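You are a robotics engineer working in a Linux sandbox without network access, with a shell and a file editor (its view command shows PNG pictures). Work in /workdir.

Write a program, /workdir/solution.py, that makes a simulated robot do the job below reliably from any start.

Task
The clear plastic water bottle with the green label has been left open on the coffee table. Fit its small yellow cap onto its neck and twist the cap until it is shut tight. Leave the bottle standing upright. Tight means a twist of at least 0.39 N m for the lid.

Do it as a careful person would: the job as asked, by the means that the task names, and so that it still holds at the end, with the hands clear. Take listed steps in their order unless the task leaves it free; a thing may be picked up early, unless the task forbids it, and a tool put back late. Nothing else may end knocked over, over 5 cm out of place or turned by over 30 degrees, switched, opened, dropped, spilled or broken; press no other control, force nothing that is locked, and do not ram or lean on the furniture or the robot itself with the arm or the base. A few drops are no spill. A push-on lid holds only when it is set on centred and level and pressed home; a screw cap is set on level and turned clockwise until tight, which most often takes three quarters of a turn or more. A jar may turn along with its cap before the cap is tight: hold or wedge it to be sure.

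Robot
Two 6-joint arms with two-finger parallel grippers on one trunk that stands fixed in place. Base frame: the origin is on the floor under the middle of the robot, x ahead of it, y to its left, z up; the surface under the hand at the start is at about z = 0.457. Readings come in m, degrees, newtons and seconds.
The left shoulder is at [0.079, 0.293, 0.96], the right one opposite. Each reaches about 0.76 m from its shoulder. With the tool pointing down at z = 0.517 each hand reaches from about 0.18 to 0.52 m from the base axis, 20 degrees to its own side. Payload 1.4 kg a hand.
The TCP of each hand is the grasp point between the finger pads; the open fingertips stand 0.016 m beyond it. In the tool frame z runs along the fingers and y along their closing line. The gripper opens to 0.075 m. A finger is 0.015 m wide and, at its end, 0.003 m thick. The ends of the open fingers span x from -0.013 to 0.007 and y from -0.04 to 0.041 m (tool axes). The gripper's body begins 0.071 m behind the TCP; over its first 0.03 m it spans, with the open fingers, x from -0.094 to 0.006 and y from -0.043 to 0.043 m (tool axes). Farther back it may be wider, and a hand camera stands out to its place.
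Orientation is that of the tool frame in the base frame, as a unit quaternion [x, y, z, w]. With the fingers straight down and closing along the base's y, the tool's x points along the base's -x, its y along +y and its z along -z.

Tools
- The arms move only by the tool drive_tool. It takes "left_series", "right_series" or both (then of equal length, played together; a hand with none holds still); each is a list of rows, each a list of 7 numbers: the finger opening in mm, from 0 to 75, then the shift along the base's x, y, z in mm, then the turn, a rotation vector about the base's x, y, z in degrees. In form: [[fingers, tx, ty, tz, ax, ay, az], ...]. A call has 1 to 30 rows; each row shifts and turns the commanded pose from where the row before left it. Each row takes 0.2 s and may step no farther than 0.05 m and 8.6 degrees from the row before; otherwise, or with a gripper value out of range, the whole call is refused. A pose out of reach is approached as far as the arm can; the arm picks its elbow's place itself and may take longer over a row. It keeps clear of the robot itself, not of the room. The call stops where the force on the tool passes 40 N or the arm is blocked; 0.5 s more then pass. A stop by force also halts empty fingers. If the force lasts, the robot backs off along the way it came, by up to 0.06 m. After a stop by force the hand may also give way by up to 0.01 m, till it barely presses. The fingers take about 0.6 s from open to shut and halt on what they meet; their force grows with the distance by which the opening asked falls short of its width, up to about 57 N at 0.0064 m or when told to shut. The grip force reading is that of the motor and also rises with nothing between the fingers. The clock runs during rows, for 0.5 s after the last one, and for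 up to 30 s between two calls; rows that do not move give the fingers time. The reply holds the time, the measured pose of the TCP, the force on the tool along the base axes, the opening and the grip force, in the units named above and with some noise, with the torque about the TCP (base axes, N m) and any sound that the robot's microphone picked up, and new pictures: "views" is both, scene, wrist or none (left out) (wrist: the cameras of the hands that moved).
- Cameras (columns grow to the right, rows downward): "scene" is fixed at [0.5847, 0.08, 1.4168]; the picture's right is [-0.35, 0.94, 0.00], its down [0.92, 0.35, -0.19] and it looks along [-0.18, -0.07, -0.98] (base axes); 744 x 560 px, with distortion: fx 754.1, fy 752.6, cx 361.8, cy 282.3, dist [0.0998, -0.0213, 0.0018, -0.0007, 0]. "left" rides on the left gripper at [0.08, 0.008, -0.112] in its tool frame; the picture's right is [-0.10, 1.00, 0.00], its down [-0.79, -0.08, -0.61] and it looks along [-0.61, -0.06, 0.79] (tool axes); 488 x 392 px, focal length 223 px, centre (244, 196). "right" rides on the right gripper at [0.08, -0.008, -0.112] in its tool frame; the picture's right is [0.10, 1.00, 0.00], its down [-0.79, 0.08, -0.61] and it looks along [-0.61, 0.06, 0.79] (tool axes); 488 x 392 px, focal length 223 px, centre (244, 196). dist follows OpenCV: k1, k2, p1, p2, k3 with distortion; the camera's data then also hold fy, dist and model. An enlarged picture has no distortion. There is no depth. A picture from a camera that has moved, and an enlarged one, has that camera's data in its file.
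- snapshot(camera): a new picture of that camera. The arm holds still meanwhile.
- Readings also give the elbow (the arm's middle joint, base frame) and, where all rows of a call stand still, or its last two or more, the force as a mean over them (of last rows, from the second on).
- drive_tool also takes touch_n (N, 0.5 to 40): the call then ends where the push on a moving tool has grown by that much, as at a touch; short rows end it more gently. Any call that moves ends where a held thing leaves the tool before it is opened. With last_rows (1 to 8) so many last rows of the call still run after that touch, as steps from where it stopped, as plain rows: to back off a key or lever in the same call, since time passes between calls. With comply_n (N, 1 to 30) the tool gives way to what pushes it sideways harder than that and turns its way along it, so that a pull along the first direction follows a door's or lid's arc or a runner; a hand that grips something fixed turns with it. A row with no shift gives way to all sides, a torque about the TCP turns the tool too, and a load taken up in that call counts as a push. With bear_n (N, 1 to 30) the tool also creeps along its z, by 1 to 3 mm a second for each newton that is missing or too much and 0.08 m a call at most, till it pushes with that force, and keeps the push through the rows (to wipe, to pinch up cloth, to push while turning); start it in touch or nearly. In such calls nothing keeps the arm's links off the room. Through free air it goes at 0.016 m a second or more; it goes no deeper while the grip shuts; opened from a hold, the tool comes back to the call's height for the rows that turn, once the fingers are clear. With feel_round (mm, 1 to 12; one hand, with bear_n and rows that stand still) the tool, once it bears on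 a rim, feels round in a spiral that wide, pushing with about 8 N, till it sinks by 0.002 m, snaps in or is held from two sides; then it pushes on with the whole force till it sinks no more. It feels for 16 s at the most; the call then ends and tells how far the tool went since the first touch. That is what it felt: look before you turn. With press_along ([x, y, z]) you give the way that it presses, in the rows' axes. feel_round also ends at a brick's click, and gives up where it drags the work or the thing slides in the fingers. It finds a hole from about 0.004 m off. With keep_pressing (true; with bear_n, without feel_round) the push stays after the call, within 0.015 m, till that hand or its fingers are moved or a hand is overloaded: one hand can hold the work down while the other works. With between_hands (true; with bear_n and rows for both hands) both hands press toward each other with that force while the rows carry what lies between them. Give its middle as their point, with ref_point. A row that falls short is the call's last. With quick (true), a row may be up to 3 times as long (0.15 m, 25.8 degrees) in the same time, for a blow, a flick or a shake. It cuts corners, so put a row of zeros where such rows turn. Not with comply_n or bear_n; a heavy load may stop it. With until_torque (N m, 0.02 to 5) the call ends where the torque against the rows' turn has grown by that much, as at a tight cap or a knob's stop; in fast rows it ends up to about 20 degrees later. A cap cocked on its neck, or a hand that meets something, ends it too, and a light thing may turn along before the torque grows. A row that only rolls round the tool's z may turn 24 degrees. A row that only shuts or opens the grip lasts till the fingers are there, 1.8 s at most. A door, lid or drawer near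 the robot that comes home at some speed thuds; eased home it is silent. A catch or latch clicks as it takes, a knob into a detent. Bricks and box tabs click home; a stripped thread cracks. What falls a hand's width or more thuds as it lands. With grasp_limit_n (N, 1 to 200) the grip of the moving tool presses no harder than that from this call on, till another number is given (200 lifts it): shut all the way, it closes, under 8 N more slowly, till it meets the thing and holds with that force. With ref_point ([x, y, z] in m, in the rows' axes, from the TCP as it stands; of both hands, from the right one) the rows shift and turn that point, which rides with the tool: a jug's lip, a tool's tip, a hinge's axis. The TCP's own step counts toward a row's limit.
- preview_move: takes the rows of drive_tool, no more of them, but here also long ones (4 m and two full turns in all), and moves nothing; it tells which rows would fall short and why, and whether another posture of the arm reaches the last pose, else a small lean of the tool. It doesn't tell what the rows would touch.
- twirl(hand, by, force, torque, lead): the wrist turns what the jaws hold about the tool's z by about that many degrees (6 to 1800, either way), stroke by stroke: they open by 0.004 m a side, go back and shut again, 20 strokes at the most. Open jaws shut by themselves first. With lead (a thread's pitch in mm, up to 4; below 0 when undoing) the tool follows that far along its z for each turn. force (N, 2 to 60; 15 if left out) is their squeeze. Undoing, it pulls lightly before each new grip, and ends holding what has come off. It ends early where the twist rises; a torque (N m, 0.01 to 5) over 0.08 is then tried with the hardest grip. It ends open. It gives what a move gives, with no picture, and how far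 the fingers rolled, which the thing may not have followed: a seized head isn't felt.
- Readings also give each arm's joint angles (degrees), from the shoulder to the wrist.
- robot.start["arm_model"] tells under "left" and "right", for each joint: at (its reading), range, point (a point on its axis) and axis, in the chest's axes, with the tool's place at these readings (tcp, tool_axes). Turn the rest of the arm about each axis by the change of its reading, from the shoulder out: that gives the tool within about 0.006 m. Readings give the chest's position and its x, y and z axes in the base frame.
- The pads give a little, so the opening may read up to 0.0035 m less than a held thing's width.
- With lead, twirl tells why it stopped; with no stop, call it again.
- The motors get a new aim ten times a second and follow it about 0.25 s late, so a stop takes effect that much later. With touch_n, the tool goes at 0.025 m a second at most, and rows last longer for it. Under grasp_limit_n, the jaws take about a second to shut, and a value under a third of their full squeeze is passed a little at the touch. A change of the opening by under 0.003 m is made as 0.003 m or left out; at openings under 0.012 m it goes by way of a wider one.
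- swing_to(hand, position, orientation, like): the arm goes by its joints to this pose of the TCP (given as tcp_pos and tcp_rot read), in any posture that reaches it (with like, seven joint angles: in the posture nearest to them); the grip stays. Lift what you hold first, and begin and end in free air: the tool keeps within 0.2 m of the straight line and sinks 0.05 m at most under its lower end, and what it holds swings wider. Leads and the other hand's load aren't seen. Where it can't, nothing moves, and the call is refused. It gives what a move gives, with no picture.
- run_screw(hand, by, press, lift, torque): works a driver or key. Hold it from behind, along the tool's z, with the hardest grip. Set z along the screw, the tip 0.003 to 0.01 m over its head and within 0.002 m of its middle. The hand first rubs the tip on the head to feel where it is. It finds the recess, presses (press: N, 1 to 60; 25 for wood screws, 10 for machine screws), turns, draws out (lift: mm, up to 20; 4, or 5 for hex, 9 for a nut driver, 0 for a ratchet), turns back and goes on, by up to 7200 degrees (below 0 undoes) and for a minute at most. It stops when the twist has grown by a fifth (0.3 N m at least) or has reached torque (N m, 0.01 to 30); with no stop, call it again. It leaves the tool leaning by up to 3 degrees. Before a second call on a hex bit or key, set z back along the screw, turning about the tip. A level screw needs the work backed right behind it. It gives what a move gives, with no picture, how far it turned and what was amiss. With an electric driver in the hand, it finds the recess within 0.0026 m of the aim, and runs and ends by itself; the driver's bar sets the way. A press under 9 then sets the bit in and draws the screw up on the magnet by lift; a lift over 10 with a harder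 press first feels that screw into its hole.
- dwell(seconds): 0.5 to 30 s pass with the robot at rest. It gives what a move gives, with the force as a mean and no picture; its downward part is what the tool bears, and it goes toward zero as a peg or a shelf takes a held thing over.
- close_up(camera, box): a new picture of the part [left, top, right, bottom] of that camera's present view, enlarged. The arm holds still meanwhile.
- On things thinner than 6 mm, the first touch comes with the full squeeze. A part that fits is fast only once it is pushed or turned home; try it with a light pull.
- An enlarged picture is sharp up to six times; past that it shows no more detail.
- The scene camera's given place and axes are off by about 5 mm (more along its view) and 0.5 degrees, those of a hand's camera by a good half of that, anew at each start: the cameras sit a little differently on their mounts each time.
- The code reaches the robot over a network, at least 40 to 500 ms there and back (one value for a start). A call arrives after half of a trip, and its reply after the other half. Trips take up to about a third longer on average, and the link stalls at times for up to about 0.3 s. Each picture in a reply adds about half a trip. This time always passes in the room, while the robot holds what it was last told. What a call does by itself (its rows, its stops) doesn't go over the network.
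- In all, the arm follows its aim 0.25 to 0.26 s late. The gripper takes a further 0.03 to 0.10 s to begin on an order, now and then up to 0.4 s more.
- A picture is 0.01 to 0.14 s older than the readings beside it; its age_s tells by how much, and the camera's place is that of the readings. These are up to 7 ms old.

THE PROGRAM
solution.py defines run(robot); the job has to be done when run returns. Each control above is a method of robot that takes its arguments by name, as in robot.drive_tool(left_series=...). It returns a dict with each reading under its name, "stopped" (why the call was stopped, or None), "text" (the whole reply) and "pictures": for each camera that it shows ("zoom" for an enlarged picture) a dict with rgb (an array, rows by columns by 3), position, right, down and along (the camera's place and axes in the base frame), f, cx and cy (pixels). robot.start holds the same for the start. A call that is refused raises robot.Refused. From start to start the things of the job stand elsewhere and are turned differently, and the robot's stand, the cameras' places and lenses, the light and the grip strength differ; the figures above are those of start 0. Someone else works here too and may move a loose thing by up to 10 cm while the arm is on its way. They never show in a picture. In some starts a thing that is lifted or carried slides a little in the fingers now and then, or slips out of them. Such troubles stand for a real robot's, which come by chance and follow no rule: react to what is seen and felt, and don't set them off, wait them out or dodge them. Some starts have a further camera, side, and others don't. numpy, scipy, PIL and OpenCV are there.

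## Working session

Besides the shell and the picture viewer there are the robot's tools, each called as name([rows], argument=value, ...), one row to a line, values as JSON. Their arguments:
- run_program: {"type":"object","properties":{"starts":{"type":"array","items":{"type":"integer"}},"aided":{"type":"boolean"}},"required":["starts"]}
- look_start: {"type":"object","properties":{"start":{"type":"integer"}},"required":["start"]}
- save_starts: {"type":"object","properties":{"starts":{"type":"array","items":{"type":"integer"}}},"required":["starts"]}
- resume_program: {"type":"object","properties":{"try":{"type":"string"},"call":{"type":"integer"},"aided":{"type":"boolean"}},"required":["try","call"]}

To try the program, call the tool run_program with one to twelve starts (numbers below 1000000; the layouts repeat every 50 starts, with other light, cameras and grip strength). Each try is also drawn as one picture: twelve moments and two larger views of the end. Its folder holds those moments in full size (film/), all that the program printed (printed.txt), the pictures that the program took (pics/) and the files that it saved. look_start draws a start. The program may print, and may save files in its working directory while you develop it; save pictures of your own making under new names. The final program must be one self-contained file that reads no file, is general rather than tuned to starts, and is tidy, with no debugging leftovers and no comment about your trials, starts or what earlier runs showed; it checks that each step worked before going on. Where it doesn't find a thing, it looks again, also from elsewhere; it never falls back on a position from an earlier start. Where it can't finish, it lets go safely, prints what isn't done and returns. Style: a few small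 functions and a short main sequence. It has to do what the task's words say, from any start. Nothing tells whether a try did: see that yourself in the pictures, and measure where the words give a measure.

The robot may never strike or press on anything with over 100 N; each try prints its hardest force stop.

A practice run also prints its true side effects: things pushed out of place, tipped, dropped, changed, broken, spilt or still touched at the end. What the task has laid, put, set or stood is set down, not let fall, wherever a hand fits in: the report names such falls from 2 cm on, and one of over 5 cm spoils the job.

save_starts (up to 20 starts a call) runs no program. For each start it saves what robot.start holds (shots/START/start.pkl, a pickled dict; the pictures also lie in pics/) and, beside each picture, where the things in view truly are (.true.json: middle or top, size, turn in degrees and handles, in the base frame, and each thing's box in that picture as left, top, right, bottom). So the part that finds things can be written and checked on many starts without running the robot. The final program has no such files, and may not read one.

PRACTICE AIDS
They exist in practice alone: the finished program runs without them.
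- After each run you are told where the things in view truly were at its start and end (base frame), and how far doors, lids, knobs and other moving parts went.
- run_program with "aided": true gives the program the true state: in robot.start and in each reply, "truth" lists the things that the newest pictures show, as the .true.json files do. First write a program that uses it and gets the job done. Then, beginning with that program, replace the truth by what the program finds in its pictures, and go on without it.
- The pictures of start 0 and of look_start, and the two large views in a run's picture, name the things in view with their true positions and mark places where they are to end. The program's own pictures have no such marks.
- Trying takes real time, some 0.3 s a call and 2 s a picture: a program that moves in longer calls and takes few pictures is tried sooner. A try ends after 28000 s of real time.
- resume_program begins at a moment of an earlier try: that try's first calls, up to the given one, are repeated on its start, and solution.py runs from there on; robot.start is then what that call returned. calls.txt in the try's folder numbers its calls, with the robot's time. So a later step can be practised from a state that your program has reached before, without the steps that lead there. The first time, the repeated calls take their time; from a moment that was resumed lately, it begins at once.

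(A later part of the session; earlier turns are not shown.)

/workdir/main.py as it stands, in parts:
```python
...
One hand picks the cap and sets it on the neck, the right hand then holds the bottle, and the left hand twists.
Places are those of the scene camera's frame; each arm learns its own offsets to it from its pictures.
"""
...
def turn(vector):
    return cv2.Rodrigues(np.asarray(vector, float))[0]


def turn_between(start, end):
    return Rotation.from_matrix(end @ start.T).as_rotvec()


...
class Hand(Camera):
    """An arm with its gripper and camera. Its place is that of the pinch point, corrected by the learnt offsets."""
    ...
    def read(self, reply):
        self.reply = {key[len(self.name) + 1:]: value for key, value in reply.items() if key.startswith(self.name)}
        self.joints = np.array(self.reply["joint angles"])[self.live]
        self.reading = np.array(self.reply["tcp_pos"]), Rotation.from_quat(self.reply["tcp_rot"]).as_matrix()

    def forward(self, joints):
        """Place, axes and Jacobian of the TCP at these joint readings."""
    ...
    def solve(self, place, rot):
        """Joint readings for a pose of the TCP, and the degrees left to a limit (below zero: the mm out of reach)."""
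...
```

```bash
cd /workdir; head -120 runs/011_start22/notes.txt | cut -c1-220
```

```text
0 t0 PREPARE | lid [516 -49 463] y-135.0 t0 bot [369 100 563] y-6.0 t0
0 t0    fingers [-1.7  1.2  6.3] q0.69
0 t0    grain [-2.7 -4.2 -4.7] [-1.1 -1.4  1.3] sd [0.6 0.8 0.4]
1 t3    fingers [ 0.1 -0.9 -1.1] q0.64
1 t3    grain None
4 t5    fingers [-0.   0.2 -0.3] q0.69
4 t5    grain [-0.7 -1.8 -0.3] [-0.4 -0.2 -0.1] sd [0.5 0.4 0.3]
4 t5 FIND | lid [516 -49 463] y-135.0 t0 bot [369 100 563] y-6.0 t0
6 t5    measure cap on  FAIL [426.9 -41.5 688. ] d [-8.6  4.  18. ] lean [0. 0.] q0.46 l0.60 | lid [516 -49 463] y-135.0 t0 bot [369 100 563] y-6.0 t0
7 t5    measure cap on  FAIL [ 261.4 -198.6  650.9] d [  2.9  -0.1 -19.1] lean [-0.  0.] q0.36 l0.81 | lid [516 -49 463] y-135.0 t0 bot [369 100 563] y-6.0 t0
8 t5    measure cap on  FAIL [ 234.3 -251.2  693. ] d [-4.7 11.8 23. ] lean [-0.  0.] q0.36 l0.77 | lid [516 -49 463] y-135.0 t0 bot [369 100 563] y-6.0 t0
9 t5    measure bottle FAIL [445.3 -50.3 647.1] d [ 0.8 -4.8 -9.9] lean [0. 0.] q0.38 l0.41 | lid [516 -49 463] y-135.0 t0 bot [369 100 563] y-6.0 t0
10 t5    measure bottle FAIL [378.1 279.8 653. ] d [-0.4  2.8 -4. ] lean [0. 0.] q0.32 l0.36 | lid [516 -49 463] y-135.0 t0 bot [369 100 563] y-6.0 t0
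11 t5    measure bottle FAIL [ 529.4 -165.5  677.9] d [-9.6  3.  20.9] lean [ 0. -0.] q0.31 l0.49 | lid [516 -49 463] y-135.0 t0 bot [369 100 563] y-6.0 t0
13 t11    fingers [-0.1 -0.2 -1.9] q0.84
13 t11    grain [-0.5 -2.5  1.7] [-2.3  0.  -0. ] sd [0.7 0.7 0.7]
14 t11    measure cap on  FAIL [ 481.7 -212.4  703.8] d [-30.3  10.1  33.8] lean [ 0. -0.] q0.20 l0.67 | lid [516 -49 463] y-135.0 t0 bot [369 100 563] y-6.0 t0
15 t11    measure cap on  FAIL [378.6 219.  661.1] d [ 0.1 11.  -8.9] lean [-0. -0.] q0.27 l0.66 | lid [516 -49 463] y-135.0 t0 bot [369 100 563] y-6.0 t0
16 t11    measure cap on  FAIL [377.  124.5 674.4] d [ -6.  -13.    4.4] lean [-0.  0.] q0.47 l0.55 | lid [516 -49 463] y-135.0 t0 bot [369 100 563] y-6.0 t0
19 t17    fingers [-0.2  0.  -0.1] q0.79
19 t17    grain [-2.3  2.9 -3. ] [ 0.6 -0.1  0.1] sd [0.5 0.5 0.3]
20 t17    measure cap on  FAIL [ 331.7 -130.4  661.5] d [-3.3 -8.4 -8.5] lean [0. 0.] q0.26 l0.80 | lid [516 -49 463] y-135.0 t0 bot [369 100 563] y-6.0 t0
21 t17    measure cap on  ok [354.1 -66.  660. ] d [ -1.9  -1.  -10. ] lean [0. 0.] q0.58 l0.51 | lid [516 -49 463] y-135.0 t0 bot [369 100 563] y-6.0 t0
21 t17 CHECK_SEAT | lid [516 -49 463] y-135.0 t0 bot [369 100 563] y-6.0 t0
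21 t17   plan_side 83.52261268128561
25 t25    fingers [-0.3  0.  -0.3] q0.79
25 t25    grain [-4.1  0.1  5.4] [-0.4  0.2 -0.4] sd [0.8 0.6 0.6]
26 t25    measure cap on  FAIL [345.9 -82.3 673.4] d [ -4.7 -11.3   3.4] lean [-0.  0.] q0.42 l0.40 | lid [516 -49 463] y-135.0 t0 bot [369 100 563] y-6.0 t0
26 t25 PRINT close_bottle: the cap on the bottle is no longer where it was
26 t25 WITHDRAW | lid [516 -49 463] y-135.0 t0 bot [369 100 563] y-6.0 t0
27 t27   nudge [ 0.   0.  47.4] right [ 351.2 -102.6  742.4] lag [ 3.  -1.3 -2.9] F [1.5, 1.1, -3.0] w 0.0749 0.0
28 t29 FIND | lid [516 -49 463] y-135.0 t0 bot [369 100 563] y-6.0 t0
30 t29    measure cap on  ok [428.8 -41.7 683.7] d [-6.7  3.8 13.7] lean [0. 0.] q0.52 l0.53 | lid [516 -49 463] y-135.0 t0 bot [369 100 563] y-6.0 t0
31 t29    measure bottle FAIL [447.6 -50.3 641.3] d [  3.1  -4.8 -15.7] lean [0. 0.] q0.35 l0.41 | lid [516 -49 463] y-135.0 t0 bot [369 100 563] y-6.0 t0
32 t29    measure bottle FAIL [ 530.5 -166.   676.3] d [-8.5  2.5 19.3] lean [ 0. -0.] q0.34 l0.48 | lid [516 -49 463] y-135.0 t0 bot [369 100 563] y-6.0 t0
33 t29    measure bottle FAIL [381.9 284.5 639.5] d [  3.4   7.5 -17.5] lean [-0. -0.] q0.42 l0.37 | lid [516 -49 463] y-135.0 t0 bot [369 100 563] y-6.0 t0
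35 t33    fingers [ 0.1 -0.2 -1.7] q0.87
35 t33    grain None
36 t33    measure cap on  FAIL [ 560.7 -133.7  658.5] d [  8.2   1.8 -11.5] lean [-0.  0.] q0.25 l0.65 | lid [516 -49 463] y-135.0 t0 bot [369 100 563] y-6.0 t0
37 t33    measure cap on  FAIL [354.3 132.5 667.2] d [-1.7  5.5 -2.8] lean [0. 0.] q0.47 l0.66 | lid [516 -49 463] y-135.0 t0 bot [369 100 563] y-6.0 t0
38 t33    measure cap on  FAIL [ 465.6 -232.4  654. ] d [  7.6  -5.4 -16. ] lean [ 0. -0.] q0.23 l0.58 | lid [516 -49 463] y-135.0 t0 bot [369 100 563] y-6.0 t0
41 t39    fingers [-0.  -0.  -0.1] q0.63
41 t39    grain [ 0.   1.6 -0.7] [ 0.5 -0.1  0.1] sd [0.4 0.5 0.4]
42 t39    measure cap on  FAIL [264.    8.9 654.2] d [ -2.   -4.1 -15.8] lean [-0. -0.] q0.32 l0.78 | lid [516 -49 463] y-135.0 t0 bot [369 100 563] y-6.0 t0
43 t39    measure cap on  FAIL [ 281.6 -104.6  664.3] d [-2.4  0.9 -5.7] lean [0. 0.] q0.24 l0.73 | lid [516 -49 463] y-135.0 t0 bot [369 100 563] y-6.0 t0
44 t39    measure cap on  ok [303.4 -42.1 669.7] d [-0.1  3.4 -0.3] lean [0. 0.] q0.51 l0.53 | lid [516 -49 463] y-135.0 t0 bot [369 100 563] y-6.0 t0
44 t39 CHECK_SEAT | lid [516 -49 463] y-135.0 t0 bot [369 100 563] y-6.0 t0
44 t39   plan_side 91.66339165471504
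48 t47    fingers [-0.5  0.3  1.2] q0.71
48 t47    grain [ 0.1  0.9 -4. ] [-0.1 -0.3 -0.1] sd [1.1 0.8 0.8]
49 t47    measure cap on  FAIL [329.1 -68.3 678.4] d [ -3.8 -18.1   8.4] lean [-0. -0.] q0.39 l0.39 | lid [516 -49 463] y-135.0 t0 bot [369 100 563] y-6.0 t0
49 t47 PRINT close_bottle: the cap on the bottle is no longer where it was
49 t47 WITHDRAW | lid [516 -49 463] y-135.0 t0 bot [369 100 563] y-6.0 t0
50 t49   nudge [ 0.  0. 43.] right [308.1 -77.  743. ] lag [ 2.8 -0.5 -2.7] F [2.7, 0.6, -3.3] w 0.0749 0.1
51 t52 FIND | lid [516 -49 463] y-135.0 t0 bot [369 100 563] y-6.0 t0
53 t52    measure cap on  FAIL [435.2 -42.5 667.3] d [-0.3  3.  -2.7] lean [0. 0.] q0.47 l0.54 | lid [516 -49 463] y-135.0 t0 bot [369 100 563] y-6.0 t0
54 t52    measure cap on  FAIL [ 257.9 -204.5  646.2] d [ -0.6  -6.  -23.8] lean [-0.  0.] q0.36 l0.81 | lid [516 -49 463] y-135.0 t0 bot [369 100 563] y-6.0 t0
55 t52    measure cap on  FAIL [ 236.9 -260.4  668.3] d [-2.1  2.6 -1.7] lean [-0.  0.] q0.22 l0.76 | lid [516 -49 463] y-135.0 t0 bot [369 100 563] y-6.0 t0
56 t52    measure bottle FAIL [450.3 -50.4 634. ] d [  5.8  -4.9 -23. ] lean [0. 0.] q0.33 l0.41 | lid [516 -49 463] y-135.0 t0 bot [369 100 563] y-6.0 t0
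57 t52    measure bottle FAIL [ 528.5 -165.1  679.9] d [-10.5   3.4  22.9] lean [-0.  0.] q0.31 l0.49 | lid [516 -49 463] y-135.0 t0 bot [369 100 563] y-6.0 t0
58 t52    measure bottle FAIL [383.4 286.4 633.9] d [  4.9   9.4 -23.1] lean [-0. -0.] q0.52 l0.36 | lid [516 -49 463] y-135.0 t0 bot [369 100 563] y-6.0 t0
60 t56    fingers [ 0.2 -0.1 -1.4] q0.87
60 t56    grain None
61 t56    measure cap on  FAIL [356.6 242.7 655.1] d [  2.1  19.7 -14.9] lean [0. 0.] q0.30 l0.43 | lid [516 -49 463] y-135.0 t0 bot [369 100 563] y-6.0 t0
62 t56    measure cap on  FAIL [ 498.2 -218.4  681.3] d [-12.3   4.1  11.3] lean [-0. -0.] q0.34 l0.69 | lid [516 -49 463] y-135.0 t0 bot [369 100 563] y-6.0 t0
63 t56    measure cap on  FAIL [376.7 124.1 672.6] d [ -6.3 -26.9   2.6] lean [0. 0.] q0.47 l0.52 | lid [516 -49 463] y-135.0 t0 bot [369 100 563] y-6.0 t0
66 t63    fingers [-0.  -0.   0.3] q0.73
66 t63    grain [-1.1  1.4 -0.7] [ 0.3 -0.1  0. ] sd [0.5 0.5 0.4]
67 t63    measure cap on  FAIL [ 334.  -128.9  663.2] d [-1.  -5.4 -6.8] lean [0. 0.] q0.30 l0.89 | lid [516 -49 463] y-135.0 t0 bot [369 100 563] y-6.0 t0
68 t63    measure cap on  FAIL [618.2  42.4 668. ] d [-4.8 -0.6 -2. ] lean [-0.  0.] q0.24 l0.66 | lid [516 -49 463] y-135.0 t0 bot [369 100 563] y-6.0 t0
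69 t63    measure cap on  FAIL [356.7 -56.1 675.3] d [-0.8 10.4  5.3] lean [-0.  0.] q0.39 l0.52 | lid [516 -49 463] y-135.0 t0 bot [369 100 563] y-6.0 t0
70 t63    measure bottle FAIL [ 332.8 -143.2  652. ] d [-0.7 -9.2 -5. ] lean [-0.  0.] q0.22 l0.53 | lid [516 -49 463] y-135.0 t0 bot [369 100 563] y-6.0 t0
71 t63    measure bottle FAIL [701.3 107.4 660.7] d [-4.2 -0.1  3.7] lean [-0.  0.] q0.25 l0.66 | lid [516 -49 463] y-135.0 t0 bot [369 100 563] y-6.0 t0
74 t70    fingers [-0.  -0.  -0.7] q0.83
74 t70    grain [ 3.  -4.7 -2.1] [-0.1  0.4  0.3] sd [0.5 0.6 0.4]
75 t70    measure cap on  FAIL [593.  -34.4 663.7] d [-0.  -0.9 -6.3] lean [-0.  0.] q0.22 l0.57 | lid [516 -49 463] y-135.0 t0 bot [369 100 563] y-6.0 t0
76 t70    measure cap on  FAIL [672.4  31.1 659.6] d [ 11.9   1.6 -10.4] lean [-0. -0.] q0.27 l0.60 | lid [516 -49 463] y-135.0 t0 bot [369 100 563] y-6.0 t0
77 t70    measure cap on  FAIL [380.4 257.5 648.5] d [  6.4  22.5 -21.5] lean [-0. -0.] q0.40 l0.69 | lid [516 -49 463] y-135.0 t0 bot [369 100 563] y-6.0 t0
78 t70    measure bottle FAIL [605.4 -34.2 659.8] d [-2.6  0.8  2.8] lean [0. 0.] q0.19 l0.59 | lid [516 -49 463] y-135.0 t0 bot [369 100 563] y-6.0 t0
79 t70    measure bottle ok [369.7 101.5 654.3] d [ 1.7  1.5 -2.7] lean [ 0. -0.] q0.82 l0.87 | lid [516 -49 463] y-135.0 t0 bot [369 100 563] y-6.0 t0
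79 t70 PICK_CAP | lid [516 -49 463] y-135.0 t0 bot [369 100 563] y-6.0 t0
79 t70 FIND | lid [516 -49 463] y-135.0 t0 bot [369 100 563] y-6.0 t0
81 t70    measure cap FAIL [529.2 -53.3 439.6] d [ 12.7  -0.3 -23.9] lean [0. 0.] q0.29 l0.98 | lid [516 -49 463] y-135.0 t0 bot [369 100 563] y-6.0 t0
82 t70    measure cap FAIL [445.7 363.3 429.1] d [  8.7  14.3 -34.4] lean [-0. -0.] q0.50 l0.77 | lid [516 -49 463] y-135.0 t0 bot [369 100 563] y-6.0 t0
83 t70    measure cap FAIL [ 753.4 -264.1  440. ] d [ 11.9  -4.1 -23.5] lean [ 0. -0.] q0.36 l0.57 | lid [516 -49 463] y-135.0 t0 bot [369 100 563] y-6.0 t0
85 t75    fingers [-0.  -0.1 -0.6] q0.87
85 t75    grain [0.  3.  0.5] [0.  0.  0.3] sd [0.7 0.7 0.7]
86 t75    measure cap ok [518.3 -53.6 454.4] d [ 0.3  5.4 -9.1] lean [-0. -0.] q0.78 l1.00 | lid [516 -49 463] y-135.0 t0 bot [369 100 563] y-6.0 t0
86 t75   plan_pick (np.float64(27.763180770361654), 45)
89 t81    grain [ 2.9 -1.1 -2.1] [ 0.4 -0.1  0.9] sd [0.8 0.9 0.7]
90 t81    measure cap ok [516.6 -51.5 461.6] d [ 2.1  0.5 -1.9] lean [ 0. -0.] q0.73 l0.99 | lid [516 -49 463] y-135.0 t0 bot [369 100 563] y-6.0 t0
93 t85   move right [516.7 -51.1 484.5] lag [ 2.1 -0.6  2.9] F [-2.1, -2.8, 3.7] w 0.0551 0.1 miss [-0.1 -0.4  1. ]
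94 t85    measure cap ok [515.2 -48.1 462.2] d [-1.4  3.4  0.6] lean [ 0.6 -0.8] q0.66 l0.91 | lid [516 -49 463] y-135.0 t0 bot [369 100 563] y-6.0 t0
102 t92   move right [516.8 -47.2 463.9] lag [11.3  3.  12. ] F [-4.8, -3.3, 11.6] w 0.0547 0.0 miss [-1.6 -0.9 -0.7]
103 t94   grip (0, 20) right [517.2 -47.1 464. ] lag [11.7  3.1 12.1] F [-4.8, -3.2, 9.5] w 0.0308 15.7
104 t96   nudge [ 0.  0. 30.] right [499.7 -56.3 472.4] lag [-5.3 -5.9 -9.6] F [1.3, 0.8, -1.9] w 0.0308 16.2
104 t96 SET_CAP_ON | lid [498 -59 471] y-135.0 t3 bot [369 100 563] y-6.0 t0
104 t96   plan_side 97.36797233270485
105 t98   nudge [  0.    0.  274.6] right [508.1 -51.4 752.1] lag [ 1.  -2.2 -3.4] F [4.3, 2.8, -2.0] w 0.0308 16.4
107 t101    grain None
108 t101    measure bottle ok [367.9 106.9 655.4] d [ 0.2  2.8 -1.6] lean [ 0. -0.] q0.79 l0.75 | lid [374  91 747] y-66.0 t1 bot [369 100 563] y-6.0 t0
110 t104   move right [368.5 107.  687.2] lag [ 2.2 -2.7  2.4] F [-5.4, -5.6, 4.0] w 0.0308 15.8 miss [-0.6 -0.2  0.2]
111 t104    measure cap ok [369.2 103.  684.5] d [ 0.7 -4.  -2.7] lean [-10.9  -2.9] q0.52 l0.99 | lid [371  98 685] y-66.0 t1 bot [369 100 563] y-6.0 t0
111 t104    measure bottle ok [366.3 107.5 656.8] d [-1.6  0.6  1.4] lean [-0. -0.] q0.73 l0.82 | lid [371  98 685] y-66.0 t1 bot [369 100 563] y-6.0 t0
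117 t110   move right [366.5 112.1 683.4] lag [2.7 0.1 3.7] F [-4.0, -3.5, 4.5] w 0.0308 15.8 miss [-0.7 -0.5  0.5]
118 t110    measure cap ok [366.6 108.5 679.7] d [ 0.1 -3.7 -3.6] lean [ 0.4 -0.3] q0.59 l1.00 | lid [368 105 679] y-65.0 t10 bot [369 100 563] y-6.0 t0
118 t110    measure bottle ok [368.3 104.1 658.6] d [ 2.  -3.4  1.8] lean [ 0. -0.] q0.80 l0.89 | lid [368 105 679] y-65.0 t10 bot [369 100 563] y-6.0 t0
126 t117   move right [367.7 107.7 686.1] lag [-3.5 -4.1 -9.3] F [0.6, -0.1, -1.7] w 0.0308 15.7 miss [0.2 0.3 0.2]
127 t117    measure cap ok [367.9 103.6 682.5] d [ 0.2 -4.1 -3.6] lean [0.1 0.5] q0.56 l1.00 | lid [369 100 681] y-65.0 t10 bot [369 100 563] y-6.0 t0
127 t117    measure bottle ok [368.5 103.9 659.5] d [ 0.2 -0.2  0.9] lean [ 0. -0.] q0.81 l0.88 | lid [369 100 681] y-65.0 t10 bot [369 100 563] y-6.0 t0
128 t118   nudge [ 0.  0. -3.] right [368.3 108.  686.1] lag [-3.  -3.9 -6.3] F [-2.0, -0.6, -1.5] w 0.0308 15.1
129 t119   nudge [-0.4 -0.2 -3. ] right [368.4 108.5 686.2] lag [-2.5 -3.2 -3.2] F [-0.4, -0.8, 1.0] w 0.0308 16.6
130 t119    measure cap FAIL [368.9 104.6 682.7] d [ 0.5 -3.9 -3.5] lean [ 0.5 -0.1] q0.46 l1.00 | lid [370 101 682] y-65.0 t10 bot [369 100 563] y-6.0 t0
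130 t119    measure bottle ok [368.5 104.  659. ] d [-0.   0.1 -0.5] lean [ 0. -0.] q0.82 l0.84 | lid [370 101 682] y-65.0 t10 bot [369 100 563] y-6.0 t0
130 t119 PRINT close_bottle: the cap is out of sight
130 t119 WITHDRAW | lid [370 101 682] y-65.0 t10 bot [369 100 563] y-6.0 t0
131 t120   nudge [ 0.   0.  60.4] right [373.5 111.2 745.7] lag [ 2.  -1.  -3.8] F [2.0, 2.1, -2.5] w 0.0308 16.0
132 t123 FIND | lid [ 330 -328  847] y-118.0 t39 bot [369 100 563] y-6.0 t0
134 t123    measure cap on  FAIL [ 256.8 -202.8  653.8] d [ -1.7  -4.3 -16.2] lean [-0.  0.] q0.48 l0.81 | lid [ 330 -328  847] y-118.0 t39 bot [369 100 563] y-6.0 t0
135 t123    measure cap on  FAIL [ 234.1 -251.7  693.7] d [-4.9 11.3 23.7] lean [-0.  0.] q0.33 l0.77 | lid [ 330 -328  847] y-118.0 t39 bot [369 100 563] y-6.0 t0
```

```bash
cd /workdir; cat > pl.py <<'EOF'
import pickle,sys,cv2,numpy as np
run=sys.argv[1]; log=pickle.load(open(f'runs/{run}/log.pkl','rb')); cols=int(sys.argv[2]); w=int(sys.argv[3]); h=int(w*.8); ims=[]
for i in map(int,sys.argv[4:]):
    for k,p in (log[i][2].get('pictures') or {}).items():
        im=p['rgb'][...,::-1]; s=min(w/im.shape[1],h/im.shape[0]); im=cv2.resize(im,None,fx=s,fy=s,interpolation=cv2.INTER_AREA); c=np.zeros((h,w,3),np.uint8); c[:im.shape[0],:im.shape[1]]=im[:h,:w]
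        cv2.putText(c,f'{i} {k}',(4,14),0,.5,(0,255,0),1); ims.append(c)
while len(ims)%cols: ims.append(np.zeros_like(ims[0]))
cv2.imwrite('m.png',np.vstack([np.hstack(ims[i:i+cols]) for i in range(0,len(ims),cols)]))
EOF
python3 pl.py 011_start22 3 488 5 13 19 21 30 35 81 89 94 107 111 130
```

```text
(no output)
```

View /workdir/m.png

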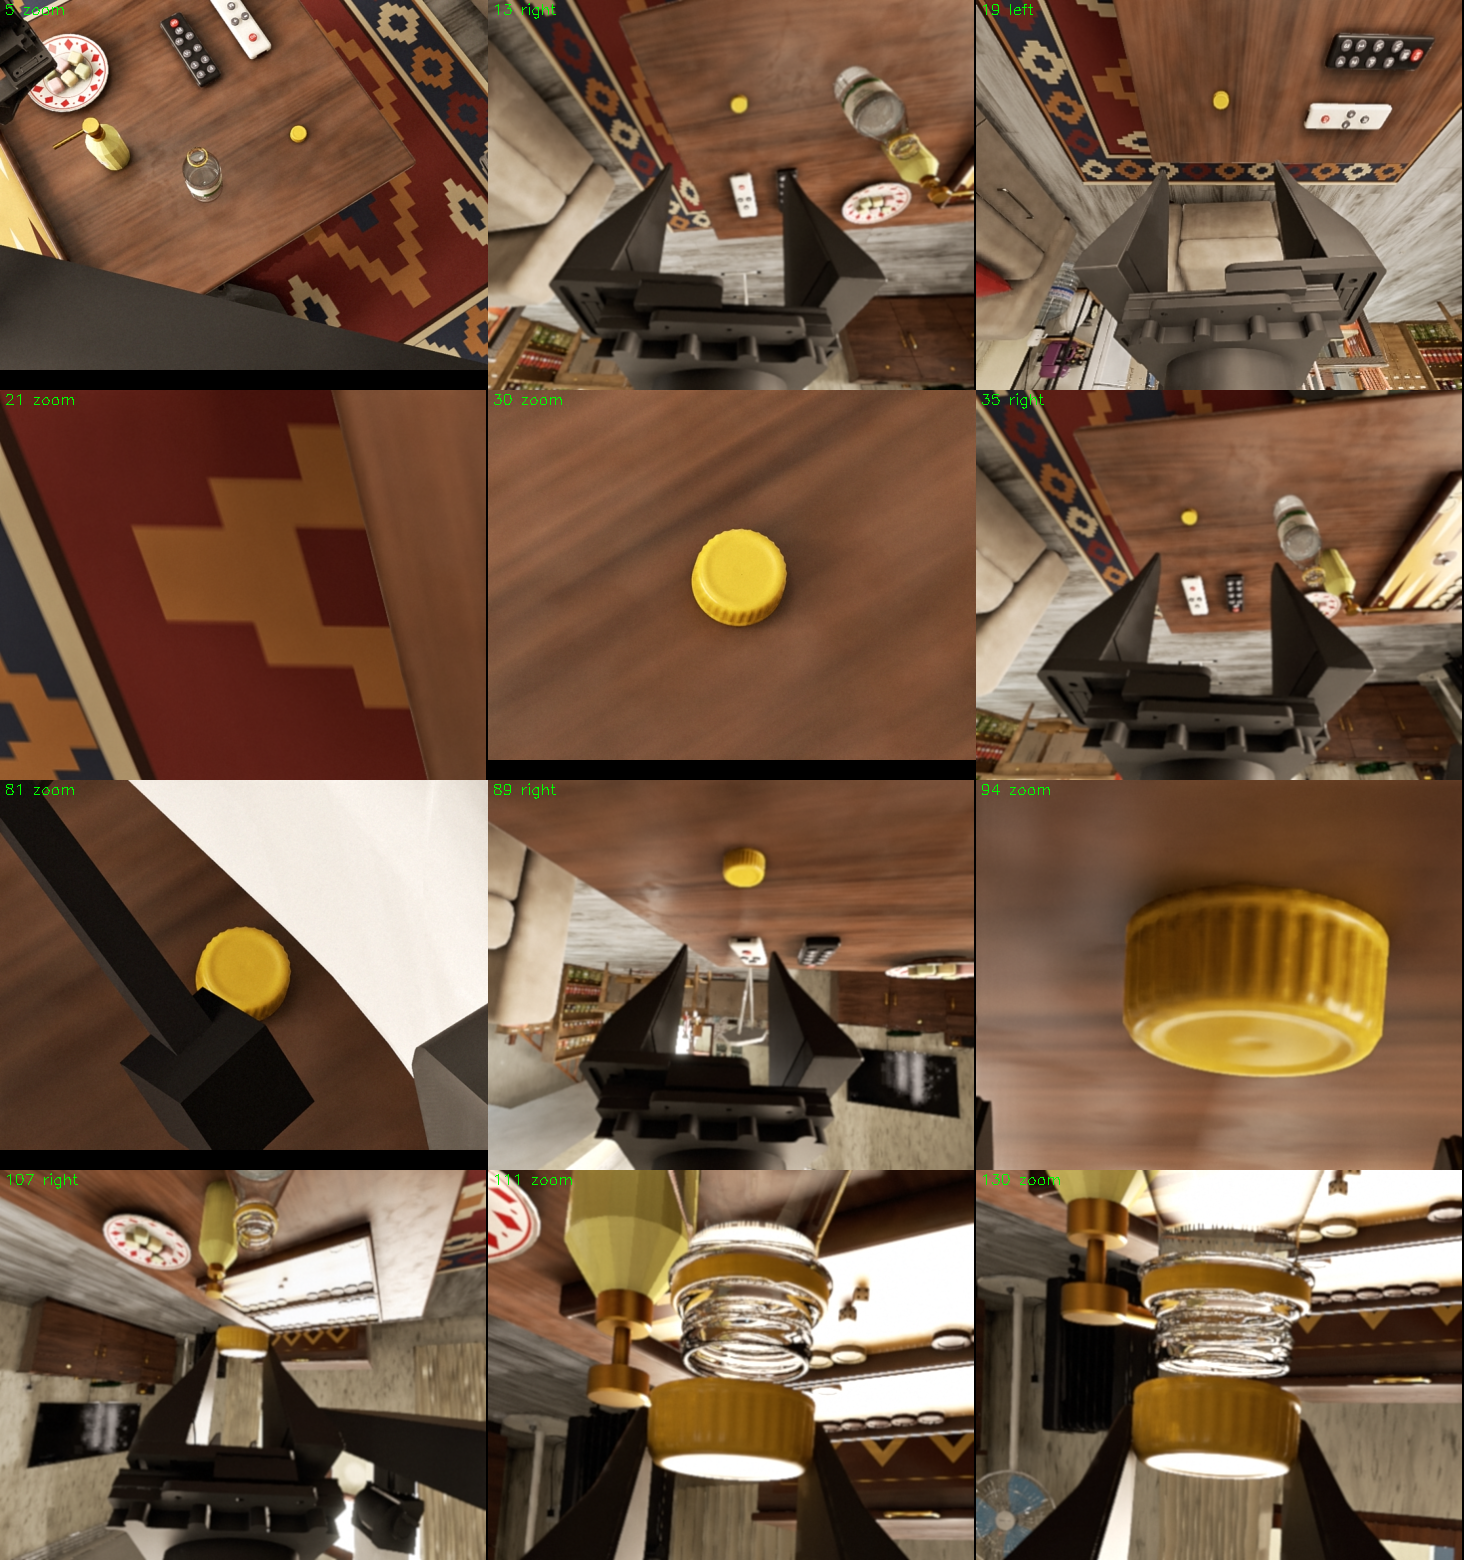

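```bash
cd /workdir; cat > rd.py <<'EOF'
import pickle,sys,numpy as np
np.set_printoptions(suppress=True,precision=1,linewidth=200)
log=pickle.load(open(f'runs/{sys.argv[1]}/log.pkl','rb')); s=sys.argv[2]
for i in range(int(sys.argv[3]),int(sys.argv[4])+1):
    n,kw,o=log[i]
    if s+'_series' in kw:
        r=np.array(kw[s+'_series']); print(i,len(r),r[-1,0],r[:,1:].sum(0),'->',np.array(o[s+'_tcp_pos'])*1000,o[s+'_ft_force'],o[s+'_moment'],o[s+'_joint angles'],o[s+'_width'],o['time'])
    else: print(i,n)
EOF
python3 rd.py 011_start22 right 88 130; sed -n '120,400p' runs/011_start22/notes.txt | grep -v "cap on  FAIL\|bottle FAIL" | cut -c1-170 | head -40
```

```text
88 7 55.0 [   1.9    1.  -214.8   -0.    -0.     0. ] -> [497.2 -62.6 548. ] [-3.6, 0.1, 4.9] [-0.07, 0.07, -0.06] [27.8, 84.0, 0.0, 93.3, -43.8, 88.0, 0.6] 0.0551 80.8
89 snapshot
90 close_up
91 2 55.0 [ 15.8  16.5 -47.2  -0.1   0.1  -0.1] -> [517.9 -46.6 503.5] [-3.9, -2.8, 7.2] [0.02, -0.05, 0.06] [28.3, 95.9, 0.0, 76.0, -39.2, 88.2, 0.9] 0.0551 83.0
92 1 55.0 [-3.9  0.3 -5.2 -0.2  0.3  0. ] -> [511.1 -46.8 495.2] [-2.1, -1.6, 4.1] [-0.01, 0.0, 0.07] [28.6, 97.0, 0.0, 75.6, -39.2, 88.2, 1.1] 0.0551 83.8
93 1 55.0 [ 1.5  0.4  1.5 -0.1  0.  -0. ] -> [512.8 -46.1 496.3] [-2.1, -2.8, 3.7] [0.03, -0.09, 0.06] [28.6, 97.0, 0.0, 75.4, -39.2, 88.2, 1.1] 0.0551 84.7
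94 close_up
95 2 55.0 [  0.9   2.8 -18.7   0.3  -0.3   0. ] -> [516.3 -43.8 479.6] [-6.0, -3.0, 8.0] [0.05, -0.08, 0.01] [28.7, 101.4, 0.0, 69.3, -37.8, 88.2, 1.1] 0.0551 85.9
96 1 55.0 [-3.7  0.8 -3.9 -0.2  0.2 -0.1] -> [513.1 -42.2 476.5] [-2.4, -1.9, 6.5] [-0.04, 0.03, 0.05] [29.0, 102.0, 0.0, 69.0, -37.9, 88.5, 1.3] 0.0551 86.8
97 1 55.0 [-1.2 -0.4 -1.4 -0.2  0.2 -0.1] -> [513.3 -42.3 476.6] [-5.8, -3.0, 6.8] [0.06, -0.02, 0.05] [29.2, 102.0, 0.0, 68.9, -37.8, 89.0, 1.4] 0.0547 87.6
98 1 55.0 [-1.3 -0.4 -1.5 -0.1  0.2  0. ] -> [512.8 -42.  476.2] [-6.7, -2.7, 10.1] [0.09, 0.0, 0.08] [29.2, 102.1, 0.0, 68.9, -37.8, 89.0, 1.4] 0.0547 88.5
99 1 55.0 [-0.9 -0.6 -1.2 -0.   0.2 -0. ] -> [512.7 -42.  476.1] [-5.8, -4.9, 9.0] [0.14, 0.12, 0.13] [29.3, 102.1, 0.0, 68.9, -37.8, 89.0, 1.4] 0.0547 89.3
100 1 55.0 [-0.9 -0.6 -1.1 -0.   0.2 -0. ] -> [512.9 -42.1 476. ] [-6.4, -4.7, 11.6] [0.02, 0.03, 0.05] [29.2, 102.1, 0.0, 68.7, -37.5, 88.9, 1.4] 0.0547 90.1
101 1 55.0 [-1.  -0.5 -1.  -0.   0.2 -0. ] -> [512.8 -42.  475.7] [-5.8, -2.5, 11.0] [-0.03, 0.11, 0.09] [29.2, 102.1, 0.0, 68.7, -37.5, 88.9, 1.4] 0.0547 91.0
102 1 55.0 [-0.9 -0.6 -0.8 -0.   0.2 -0. ] -> [512.9 -42.  475.7] [-4.8, -3.3, 11.6] [-0.03, 0.15, 0.05] [29.2, 102.1, 0.0, 68.7, -37.5, 88.9, 1.4] 0.0547 91.8
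103 2 0.0 [0. 0. 0. 0. 0. 0.] -> [513.3 -41.9 475.8] [-4.8, -3.2, 9.5] [-0.06, 0.1, 0.02] [29.2, 102.1, 0.0, 68.6, -37.5, 88.9, 1.4] 0.0308 94.5
104 2 0.0 [ 0.  0. 30.  0.  0.  0.] -> [496.3 -50.9 484.1] [1.3, 0.8, -1.9] [-0.07, 0.07, 0.04] [29.2, 97.7, 0.0, 76.4, -38.3, 88.8, 1.6] 0.0308 95.7
105 8 0.0 [  0.    0.  274.6   0.    0.    0. ] -> [502.6 -47.2 764.9] [4.3, 2.8, -2.0] [0.05, -0.09, 0.05] [29.1, 43.3, 0.0, 108.3, -16.7, 88.6, 1.5] 0.0308 98.1
106 9 0.0 [-133.6  145.7   -7.2    1.6   -2.8   69.3] -> [370.4  98.  764.2] [-3.5, -3.5, 1.3] [-0.01, -0.04, -0.04] [43.5, 47.7, 0.0, 97.2, 2.6, 53.4, -43.1] 0.0308 101.0
107 snapshot
108 close_up
109 2 0.0 [ -1.4   5.8 -59.9  -0.    0.    0. ] -> [368.7 103.4 704.2] [-2.9, -2.7, 2.8] [-0.09, 0.0, -0.03] [44.1, 57.6, 0.0, 94.9, -4.8, 53.4, -42.8] 0.0308 103.5
110 1 0.0 [-1.7  2.5 -2.4 -0.   0.   0.1] -> [367.  106.4 701.2] [-5.4, -5.6, 4.0] [0.0, -0.06, 0.05] [44.4, 58.2, 0.0, 94.5, -5.2, 53.4, -42.6] 0.0308 104.4
111 close_up
112 2 0.0 [ 0.1 -0.7 -2.2 10.7  2.9  0.3] -> [369.1 111.1 702. ] [0.2, 0.0, 1.7] [-0.08, -0.02, -0.03] [41.7, 60.5, 0.0, 98.8, -20.4, 43.9, -38.5] 0.0308 105.7
113 1 0.0 [-3.4 -2.2 -4.3 -0.2  0.3 -0. ] -> [365.6 108.2 697.2] [0.8, 0.5, 2.6] [-0.07, -0.01, -0.02] [41.8, 60.8, 0.0, 99.8, -21.7, 43.9, -38.4] 0.0308 106.5
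114 1 0.0 [-0.6  0.1 -0.5 -0.1  0.3 -0. ] -> [364.2 107.3 696.2] [-2.1, -1.3, 2.2] [-0.06, -0.07, -0.04] [41.8, 60.9, 0.0, 99.8, -21.4, 43.8, -38.3] 0.0308 107.3
115 1 0.0 [ 0.6  0.8  0.3 -0.1  0.1 -0. ] -> [364.2 107.4 696.3] [-3.5, -1.6, 3.2] [-0.02, -0.13, -0.01] [41.8, 60.9, 0.0, 99.8, -21.4, 43.8, -38.3] 0.0308 108.2
116 1 0.0 [ 0.6  0.7  0.2 -0.1  0.1 -0. ] -> [364.1 107.5 696.2] [-4.3, -3.5, 3.7] [0.0, -0.05, -0.02] [41.8, 60.9, 0.0, 99.7, -21.4, 43.8, -38.2] 0.0308 109.0
117 1 0.0 [ 0.6  0.7  0.3  0.   0.1 -0. ] -> [365.4 108.5 696.2] [-4.0, -3.5, 4.5] [0.0, -0.11, -0.02] [41.8, 61.1, 0.0, 99.3, -21.2, 43.8, -38.2] 0.0308 109.8
118 close_up
119 1 0.0 [ 4.4 -3.6  6.6  0.4 -0.9  0.1] -> [366.1 106.3 697. ] [-1.4, 1.6, -2.1] [-0.01, -0.08, -0.09] [41.4, 61.0, 0.0, 99.4, -20.8, 43.3, -38.7] 0.0308 110.9
120 1 0.0 [ 0.8 -1.2  1.7 -0.1  0.  -0.1] -> [366.5 104.8 696.9] [0.3, 1.1, -1.9] [0.02, -0.1, -0.06] [41.2, 61.0, 0.0, 99.4, -20.5, 43.1, -38.8] 0.0308 111.8
121 1 0.0 [ 0.4 -0.   1.7 -0.1 -0.  -0.1] -> [366.6 103.8 696.7] [2.9, 3.1, -3.2] [0.03, -0.05, -0.02] [41.1, 60.9, 0.0, 99.6, -20.5, 43.1, -38.7] 0.0308 112.6
122 1 0.0 [ 0.4  0.8  1.9 -0.  -0.1 -0. ] -> [366.1 103.2 696.7] [-0.1, 0.9, -2.5] [0.06, -0.05, 0.0] [41.1, 60.8, 0.0, 99.6, -20.0, 43.1, -38.7] 0.0308 113.4
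123 1 0.0 [ 0.8  1.3  1.9  0.  -0.2 -0. ] -> [366.7 103.7 698.3] [3.3, 2.7, -4.1] [0.05, 0.02, 0.04] [41.2, 60.5, 0.0, 99.6, -19.8, 43.5, -38.7] 0.0308 114.3
124 1 0.0 [ 0.3  0.9  0.6  0.1 -0.1  0. ] -> [366.7 103.5 698.1] [0.9, 1.8, -2.9] [0.04, -0.03, 0.04] [41.2, 60.5, 0.0, 99.6, -19.8, 43.5, -38.7] 0.0308 115.1
125 1 0.0 [ 0.3  1.   0.8  0.1 -0.1  0. ] -> [366.7 103.7 698.4] [0.7, 0.9, -4.2] [0.08, -0.02, -0.01] [41.2, 60.5, 0.0, 99.6, -19.8, 43.4, -38.7] 0.0308 115.9
126 1 0.0 [ 0.3  0.9  0.5  0.1 -0.1  0. ] -> [366.8 104.2 699. ] [0.6, -0.1, -1.7] [0.04, -0.06, 0.01] [41.2, 60.4, 0.0, 99.6, -19.8, 43.5, -38.7] 0.0308 116.8
127 close_up
128 1 0.0 [ 0.  0. -3.  0.  0.  0.] -> [367.3 104.4 699. ] [-2.0, -0.6, -1.5] [0.04, 0.02, 0.0] [41.2, 60.4, 0.0, 99.5, -19.9, 43.5, -38.7] 0.0308 117.8
129 1 0.0 [-0.4 -0.2 -3.   0.   0.   0. ] -> [367.4 104.9 699.1] [-0.4, -0.8, 1.0] [-0.02, 0.03, 0.0] [41.2, 60.4, 0.0, 99.5, -20.1, 43.5, -38.7] 0.0308 118.7
130 close_up
138 t123    measure bottle ok [368.7  98.9 653.8] d [ 0.7  1.9 -3.2] lean [ 0. -0.] q0.61 l0.92 | lid [ 330 -328  847] y-118.0 t39 bot [369 100 563] y-6.0 t0
140 t127    grain [ 1.6 -3.7 -1.4] [-0.1  0.1  0.1] sd [0.5 0.5 0.4]
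147 t133    fingers [ 0.2 -0.  -0.7] q0.65
147 t133    grain [0.2 0.6 0.5] [-0.1 -0.2 -0.1] sd [0.4 0.4 0.4]
151 t133    measure bottle ok [370.3  95.9 650.7] d [ 6.8 -4.1 -6.3] lean [-0. -0.] q0.80 l0.94 | lid [ 327 -330  848] y-118.0 t40 bot [369 100 563] y-6.0 t0
151 t133 SET_CAP_ON | lid [ 327 -330  848] y-118.0 t40 bot [369 100 563] y-6.0 t0
151 t133   plan_side 97.81748759846518
154 t141    grain [ 11.6  -9.5 -20.1] [ 1.2 -0.   1.3] sd [3.2 2.4 3.3]
155 t141    measure bottle ok [369.  105.6 653.9] d [-0.   4.6 -3.1] lean [-0. -0.] q0.73 l0.77 | lid [367  90 747] y-66.0 t1 bot [369 100 563] y-6.0 t0
160 t146   move right [370.  107.4 686. ] lag [6.1 1.2 5.2] F [1.0, -1.1, 1.0] w 0.0308 16.1 miss [-1.  -1.8 -0. ]
161 t146    measure cap ok [370.5 103.1 682.5] d [ 0.5 -4.3 -3.4] lean [-10.6  -2.7] q0.59 l0.99 | lid [372  99 684] y-65.0 t1 bot [369 100 563] y-6.0 t0
161 t146    measure bottle ok [367.5 104.7 656.3] d [-1.5 -0.8  2.4] lean [-0. -0.] q0.70 l0.80 | lid [372  99 684] y-65.0 t1 bot [369 100 563] y-6.0 t0
164 t149   move right [367.3 109.3 683.5] lag [3.2 2.6 4.9] F [0.7, 0.2, 3.2] w 0.0308 15.9 miss [-0.4 -0.3  0. ]
165 t149    measure cap ok [367.9 104.7 679.4] d [ 0.6 -4.6 -4.2] lean [ 0.2 -0.9] q0.57 l1.00 | lid [368 103 680] y-65.0 t10 bot [369 100 563] y-6.0 t0
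165 t149    measure bottle ok [369.5 102.1 657. ] d [ 2.  -2.6  0.7] lean [ 0. -0.] q0.78 l0.89 | lid [368 103 680] y-65.0 t10 bot [369 100 563] y-6.0 t0
173 t156   move right [370.  107.5 685. ] lag [-1.8 -1.3 -6.6] F [0.6, 2.2, -1.6] w 0.0308 15.6 miss [-1.1 -1.1 -0.1]
174 t156    measure cap ok [370.5 103.2 681.1] d [ 0.5 -4.3 -3.9] lean [ 0.  -0.1] q0.54 l1.00 | lid [370 101 681] y-64.0 t10 bot [369 100 563] y-6.0 t0
174 t156    measure bottle ok [370.2 102.4 658.1] d [0.7 0.3 1.1] lean [ 0. -0.] q0.80 l0.85 | lid [370 101 681] y-64.0 t10 bot [369 100 563] y-6.0 t0
182 t163   move right [368.8 105.7 685.1] lag [-6.2 -3.9 -9.8] F [-0.9, -0.3, -1.7] w 0.0308 15.4 miss [0.9 0.9 0.9]
183 t163    measure cap ok [369.2 101.6 681.5] d [ 0.4 -4.1 -3.6] lean [-0.4  0.6] q0.55 l1.00 | lid [368  99 682] y-65.0 t10 bot [369 100 563] y-6.0 t0
183 t163    measure bottle ok [370.4 102.2 658.4] d [ 0.2 -0.3  0.3] lean [ 0. -0.] q0.79 l0.82 | lid [368  99 682] y-65.0 t10 bot [369 100 563] y-6.0 t0
186 t166   move right [370.3 107.2 685.9] lag [ 0.9  1.1 -0.3] F [-0.2, 1.2, -0.4] w 0.0308 15.8 miss [-0.3 -0.6  0.4]
187 t166    measure cap FAIL [370.6 103.1 681.8] d [ 0.3 -4.  -4.1] lean [ 0.5 -0.7] q0.48 l1.00 | lid [370 101 682] y-65.0 t10 bot [369 100 563] y-6.0 t0
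187 t166    measure bottle ok [370.  102.3 657.7] d [-0.4  0.1 -0.7] lean [ 0. -0.] q0.79 l0.81 | lid [370 101 682] y-65.0 t10 bot [369 100 563] y-6.0 t0
187 t166 PRINT close_bottle: the cap is out of sight
187 t166 WITHDRAW | lid [370 101 682] y-65.0 t10 bot [369 100 563] y-6.0 t0
188 t167   nudge [ 0.   0.  61.2] right [370.3 106.7 742.4] lag [ 0.6  0.4 -4.3] F [1.8, 2.1, -2.7] w 0.0308 15.8
189 t170 FIND | lid [ 328 -327  847] y-118.0 t39 bot [369 100 563] y-6.0 t0
196 t170    measure bottle ok [368.7  98.8 653.7] d [ 0.7  1.8 -3.3] lean [ 0. -0.] q0.61 l0.92 | lid [ 328 -327  848] y-118.0 t39 bot [369 100 563] y-6.0 t0
198 t175    grain [ 0.7 -1.9  0.6] [-0.1  0.1  0. ] sd [0.5 0.6 0.4]
205 t182    fingers [0.1 0.1 1.3] q0.64
205 t182    grain [ 0.   0.2 -0.2] [-0.  -0.2 -0. ] sd [0.4 0.4 0.4]
209 t182    measure bottle ok [370.3  95.7 650.9] d [ 5.3 -5.8 -6.1] lean [-0. -0.] q0.84 l0.96 | lid [ 328 -330  849] y-118.0 t40 bot [369 100 563] y-6.0 t0
209 t182 SET_CAP_ON | lid [ 328 -330  849] y-118.0 t40 bot [369 100 563] y-6.0 t0
209 t182   plan_side 97.78470483733138
212 t189    grain [ 11.4  -9.2 -16.5] [1.  0.2 1.3] sd [3.3 2.5 3.4]
213 t189    measure bottle ok [369.3 104.3 653.5] d [ 0.3  3.3 -3.5] lean [ 0. -0.] q0.78 l0.76 | lid [369  92 748] y-66.0 t1 bot [369 100 563] y-6.0 t0
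215 t192   move right [370.9 104.2 686.4] lag [ 4.  -1.   4.4] F [-0.8, -1.4, 1.2] w 0.0308 16.0 miss [-1.6  0.2 -0.9]
216 t192    measure cap ok [371.7  99.9 683.1] d [ 0.8 -4.2 -3.3] lean [-11.1  -2.4] q0.51 l0.99 | lid [372  97 685] y-66.0 t1 bot [369 100 563] y-6.0 t0
216 t192    measure bottle ok [368.3 104.4 655.6] d [-1.   0.   2.1] lean [ 0. -0.] q0.71 l0.79 | lid [372  97 685] y-66.0 t1 bot [369 100 563] y-6.0 t0
```

```bash
cd /workdir; cat > lag.py <<'EOF'
import pickle,sys
exec(open('main.py').read())
np.set_printoptions(suppress=True,precision=2,linewidth=200,sign=' ',floatmode='fixed')
run,s=sys.argv[1],sys.argv[2]
log=pickle.load(open(f'runs/{run}/log.pkl','rb'))
class Rb: pass
rb=Rb(); rb.start=log[0][2]; h=Hand(rb,s); aim=h.reading; prev=h.reading; rec=[]
for i,(n,kw,o) in enumerate(log):
    if s+'_series' not in kw: continue
    for r in kw[s+'_series']: aim=(aim[0]+np.array(r[1:4])/1000,turn(np.radians(r[4:]))@aim[1])
    h.read(o)
    if o['stopped']: aim=h.reading
    J=h.forward(h.joints)[2]; dq=lambda a,b:np.degrees(np.linalg.solve(J,np.r_[b[0]-a[0],turn_between(a[1],b[1])]))
    lag=dq(aim,h.reading); mv=dq(prev,h.reading); prev=h.reading; rec.append((lag,mv,h.joints))
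    if len(sys.argv)>3 and int(sys.argv[3])<=i<=int(sys.argv[4]): print(i,'lag',lag,'moved',np.clip(mv,-9,9))
lag,mv,q=map(np.array,zip(*rec))
import matplotlib; matplotlib.use('Agg'); import matplotlib.pyplot as P
f,ax=P.subplots(2,3,figsize=(14,7))
for j in range(6): ax.flat[j].scatter(np.arcsinh(mv[:,j]*5),lag[:,j],c=q[:,1],s=9); ax.flat[j].grid(); ax.flat[j].set_title(j)
P.savefig('m.png',dpi=90)
EOF
python3 lag.py 011_start22 right 106 130
```

```text
106 lag [-0.36 -0.77  0.79 -0.51  0.24  0.12] moved [ 9.00  9.00 -9.00  9.00 -9.00 -9.00]
109 lag [-0.44 -0.65  0.46  0.28 -0.09 -0.24] moved [ 0.56  9.00 -3.92 -6.34  0.00  0.31]
110 lag [-0.43 -0.49  0.35  0.20 -0.17 -0.28] moved [ 0.38  0.66 -0.42 -0.43  0.06  0.26]
112 lag [-0.04 -0.46 -0.58  0.45  0.11 -0.35] moved [-2.55  3.56  3.11 -9.00 -9.00  5.75]
113 lag [-0.06 -0.52 -0.14 -0.16  0.20 -0.43] moved [ 0.04  0.32  1.12 -1.46  0.08  0.11]
114 lag [-0.12 -0.53  0.00 -0.05  0.02 -0.52] moved [-0.04  0.08 -0.05  0.43 -0.24  0.03]
115 lag [-0.14 -0.61  0.34 -0.37 -0.00 -0.61] moved [ 0.01 -0.01 -0.01  0.01  0.01  0.01]
116 lag [-0.10 -0.71  0.60 -0.46  0.15 -0.67] moved [ 0.06 -0.03 -0.07  0.22  0.18  0.03]
117 lag [-0.15 -0.55  0.52 -0.76  0.09 -0.56] moved [-0.05  0.24 -0.40 -0.04 -0.11  0.18]
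119 lag [ 0.16  0.50 -0.24 -0.47 -0.15  0.05] moved [-0.35 -0.17  0.04  0.59 -0.50 -0.54]
120 lag [ 0.10  0.85 -0.40 -0.52 -0.40 -0.07] moved [-0.22 -0.02  0.01  0.31 -0.26 -0.25]
121 lag [ 0.04  1.10 -0.31 -0.77 -0.40  0.09] moved [-0.06 -0.09  0.18 -0.04  0.15  0.21]
122 lag [-0.07  1.33 -0.30 -0.63 -0.62  0.03] moved [-0.04 -0.05 -0.03  0.38 -0.10 -0.04]
123 lag [-0.05  1.21 -0.21 -0.34 -0.35 -0.09] moved [ 0.12 -0.34 -0.05  0.45  0.43 -0.08]
124 lag [-0.11  1.24 -0.14 -0.20 -0.35 -0.19] moved [-0.02  0.02  0.02 -0.03 -0.01 -0.02]
125 lag [-0.15  1.22 -0.09 -0.01 -0.34 -0.26] moved [ 0.02 -0.04 -0.02  0.04  0.01  0.02]
126 lag [-0.17  1.16  0.01  0.02 -0.35 -0.31] moved [ 0.03 -0.05  0.03 -0.15 -0.02  0.02]
128 lag [-0.19  0.67  0.17  0.22 -0.35 -0.27] moved [-0.02  0.05 -0.04 -0.13  0.00  0.04]
129 lag [-0.17  0.21  0.24  0.45 -0.38 -0.27] moved [ 0.03  0.04 -0.00 -0.20 -0.02  0.02]Traceback (most recent call last):
  File "/workdir/lag.py", line 17, in <module>
    import matplotlib; matplotlib.use('Agg'); import matplotlib.pyplot as P
    ^^^^^^^^^^^^^^^^^
ModuleNotFoundError: No module named 'matplotlib'
```

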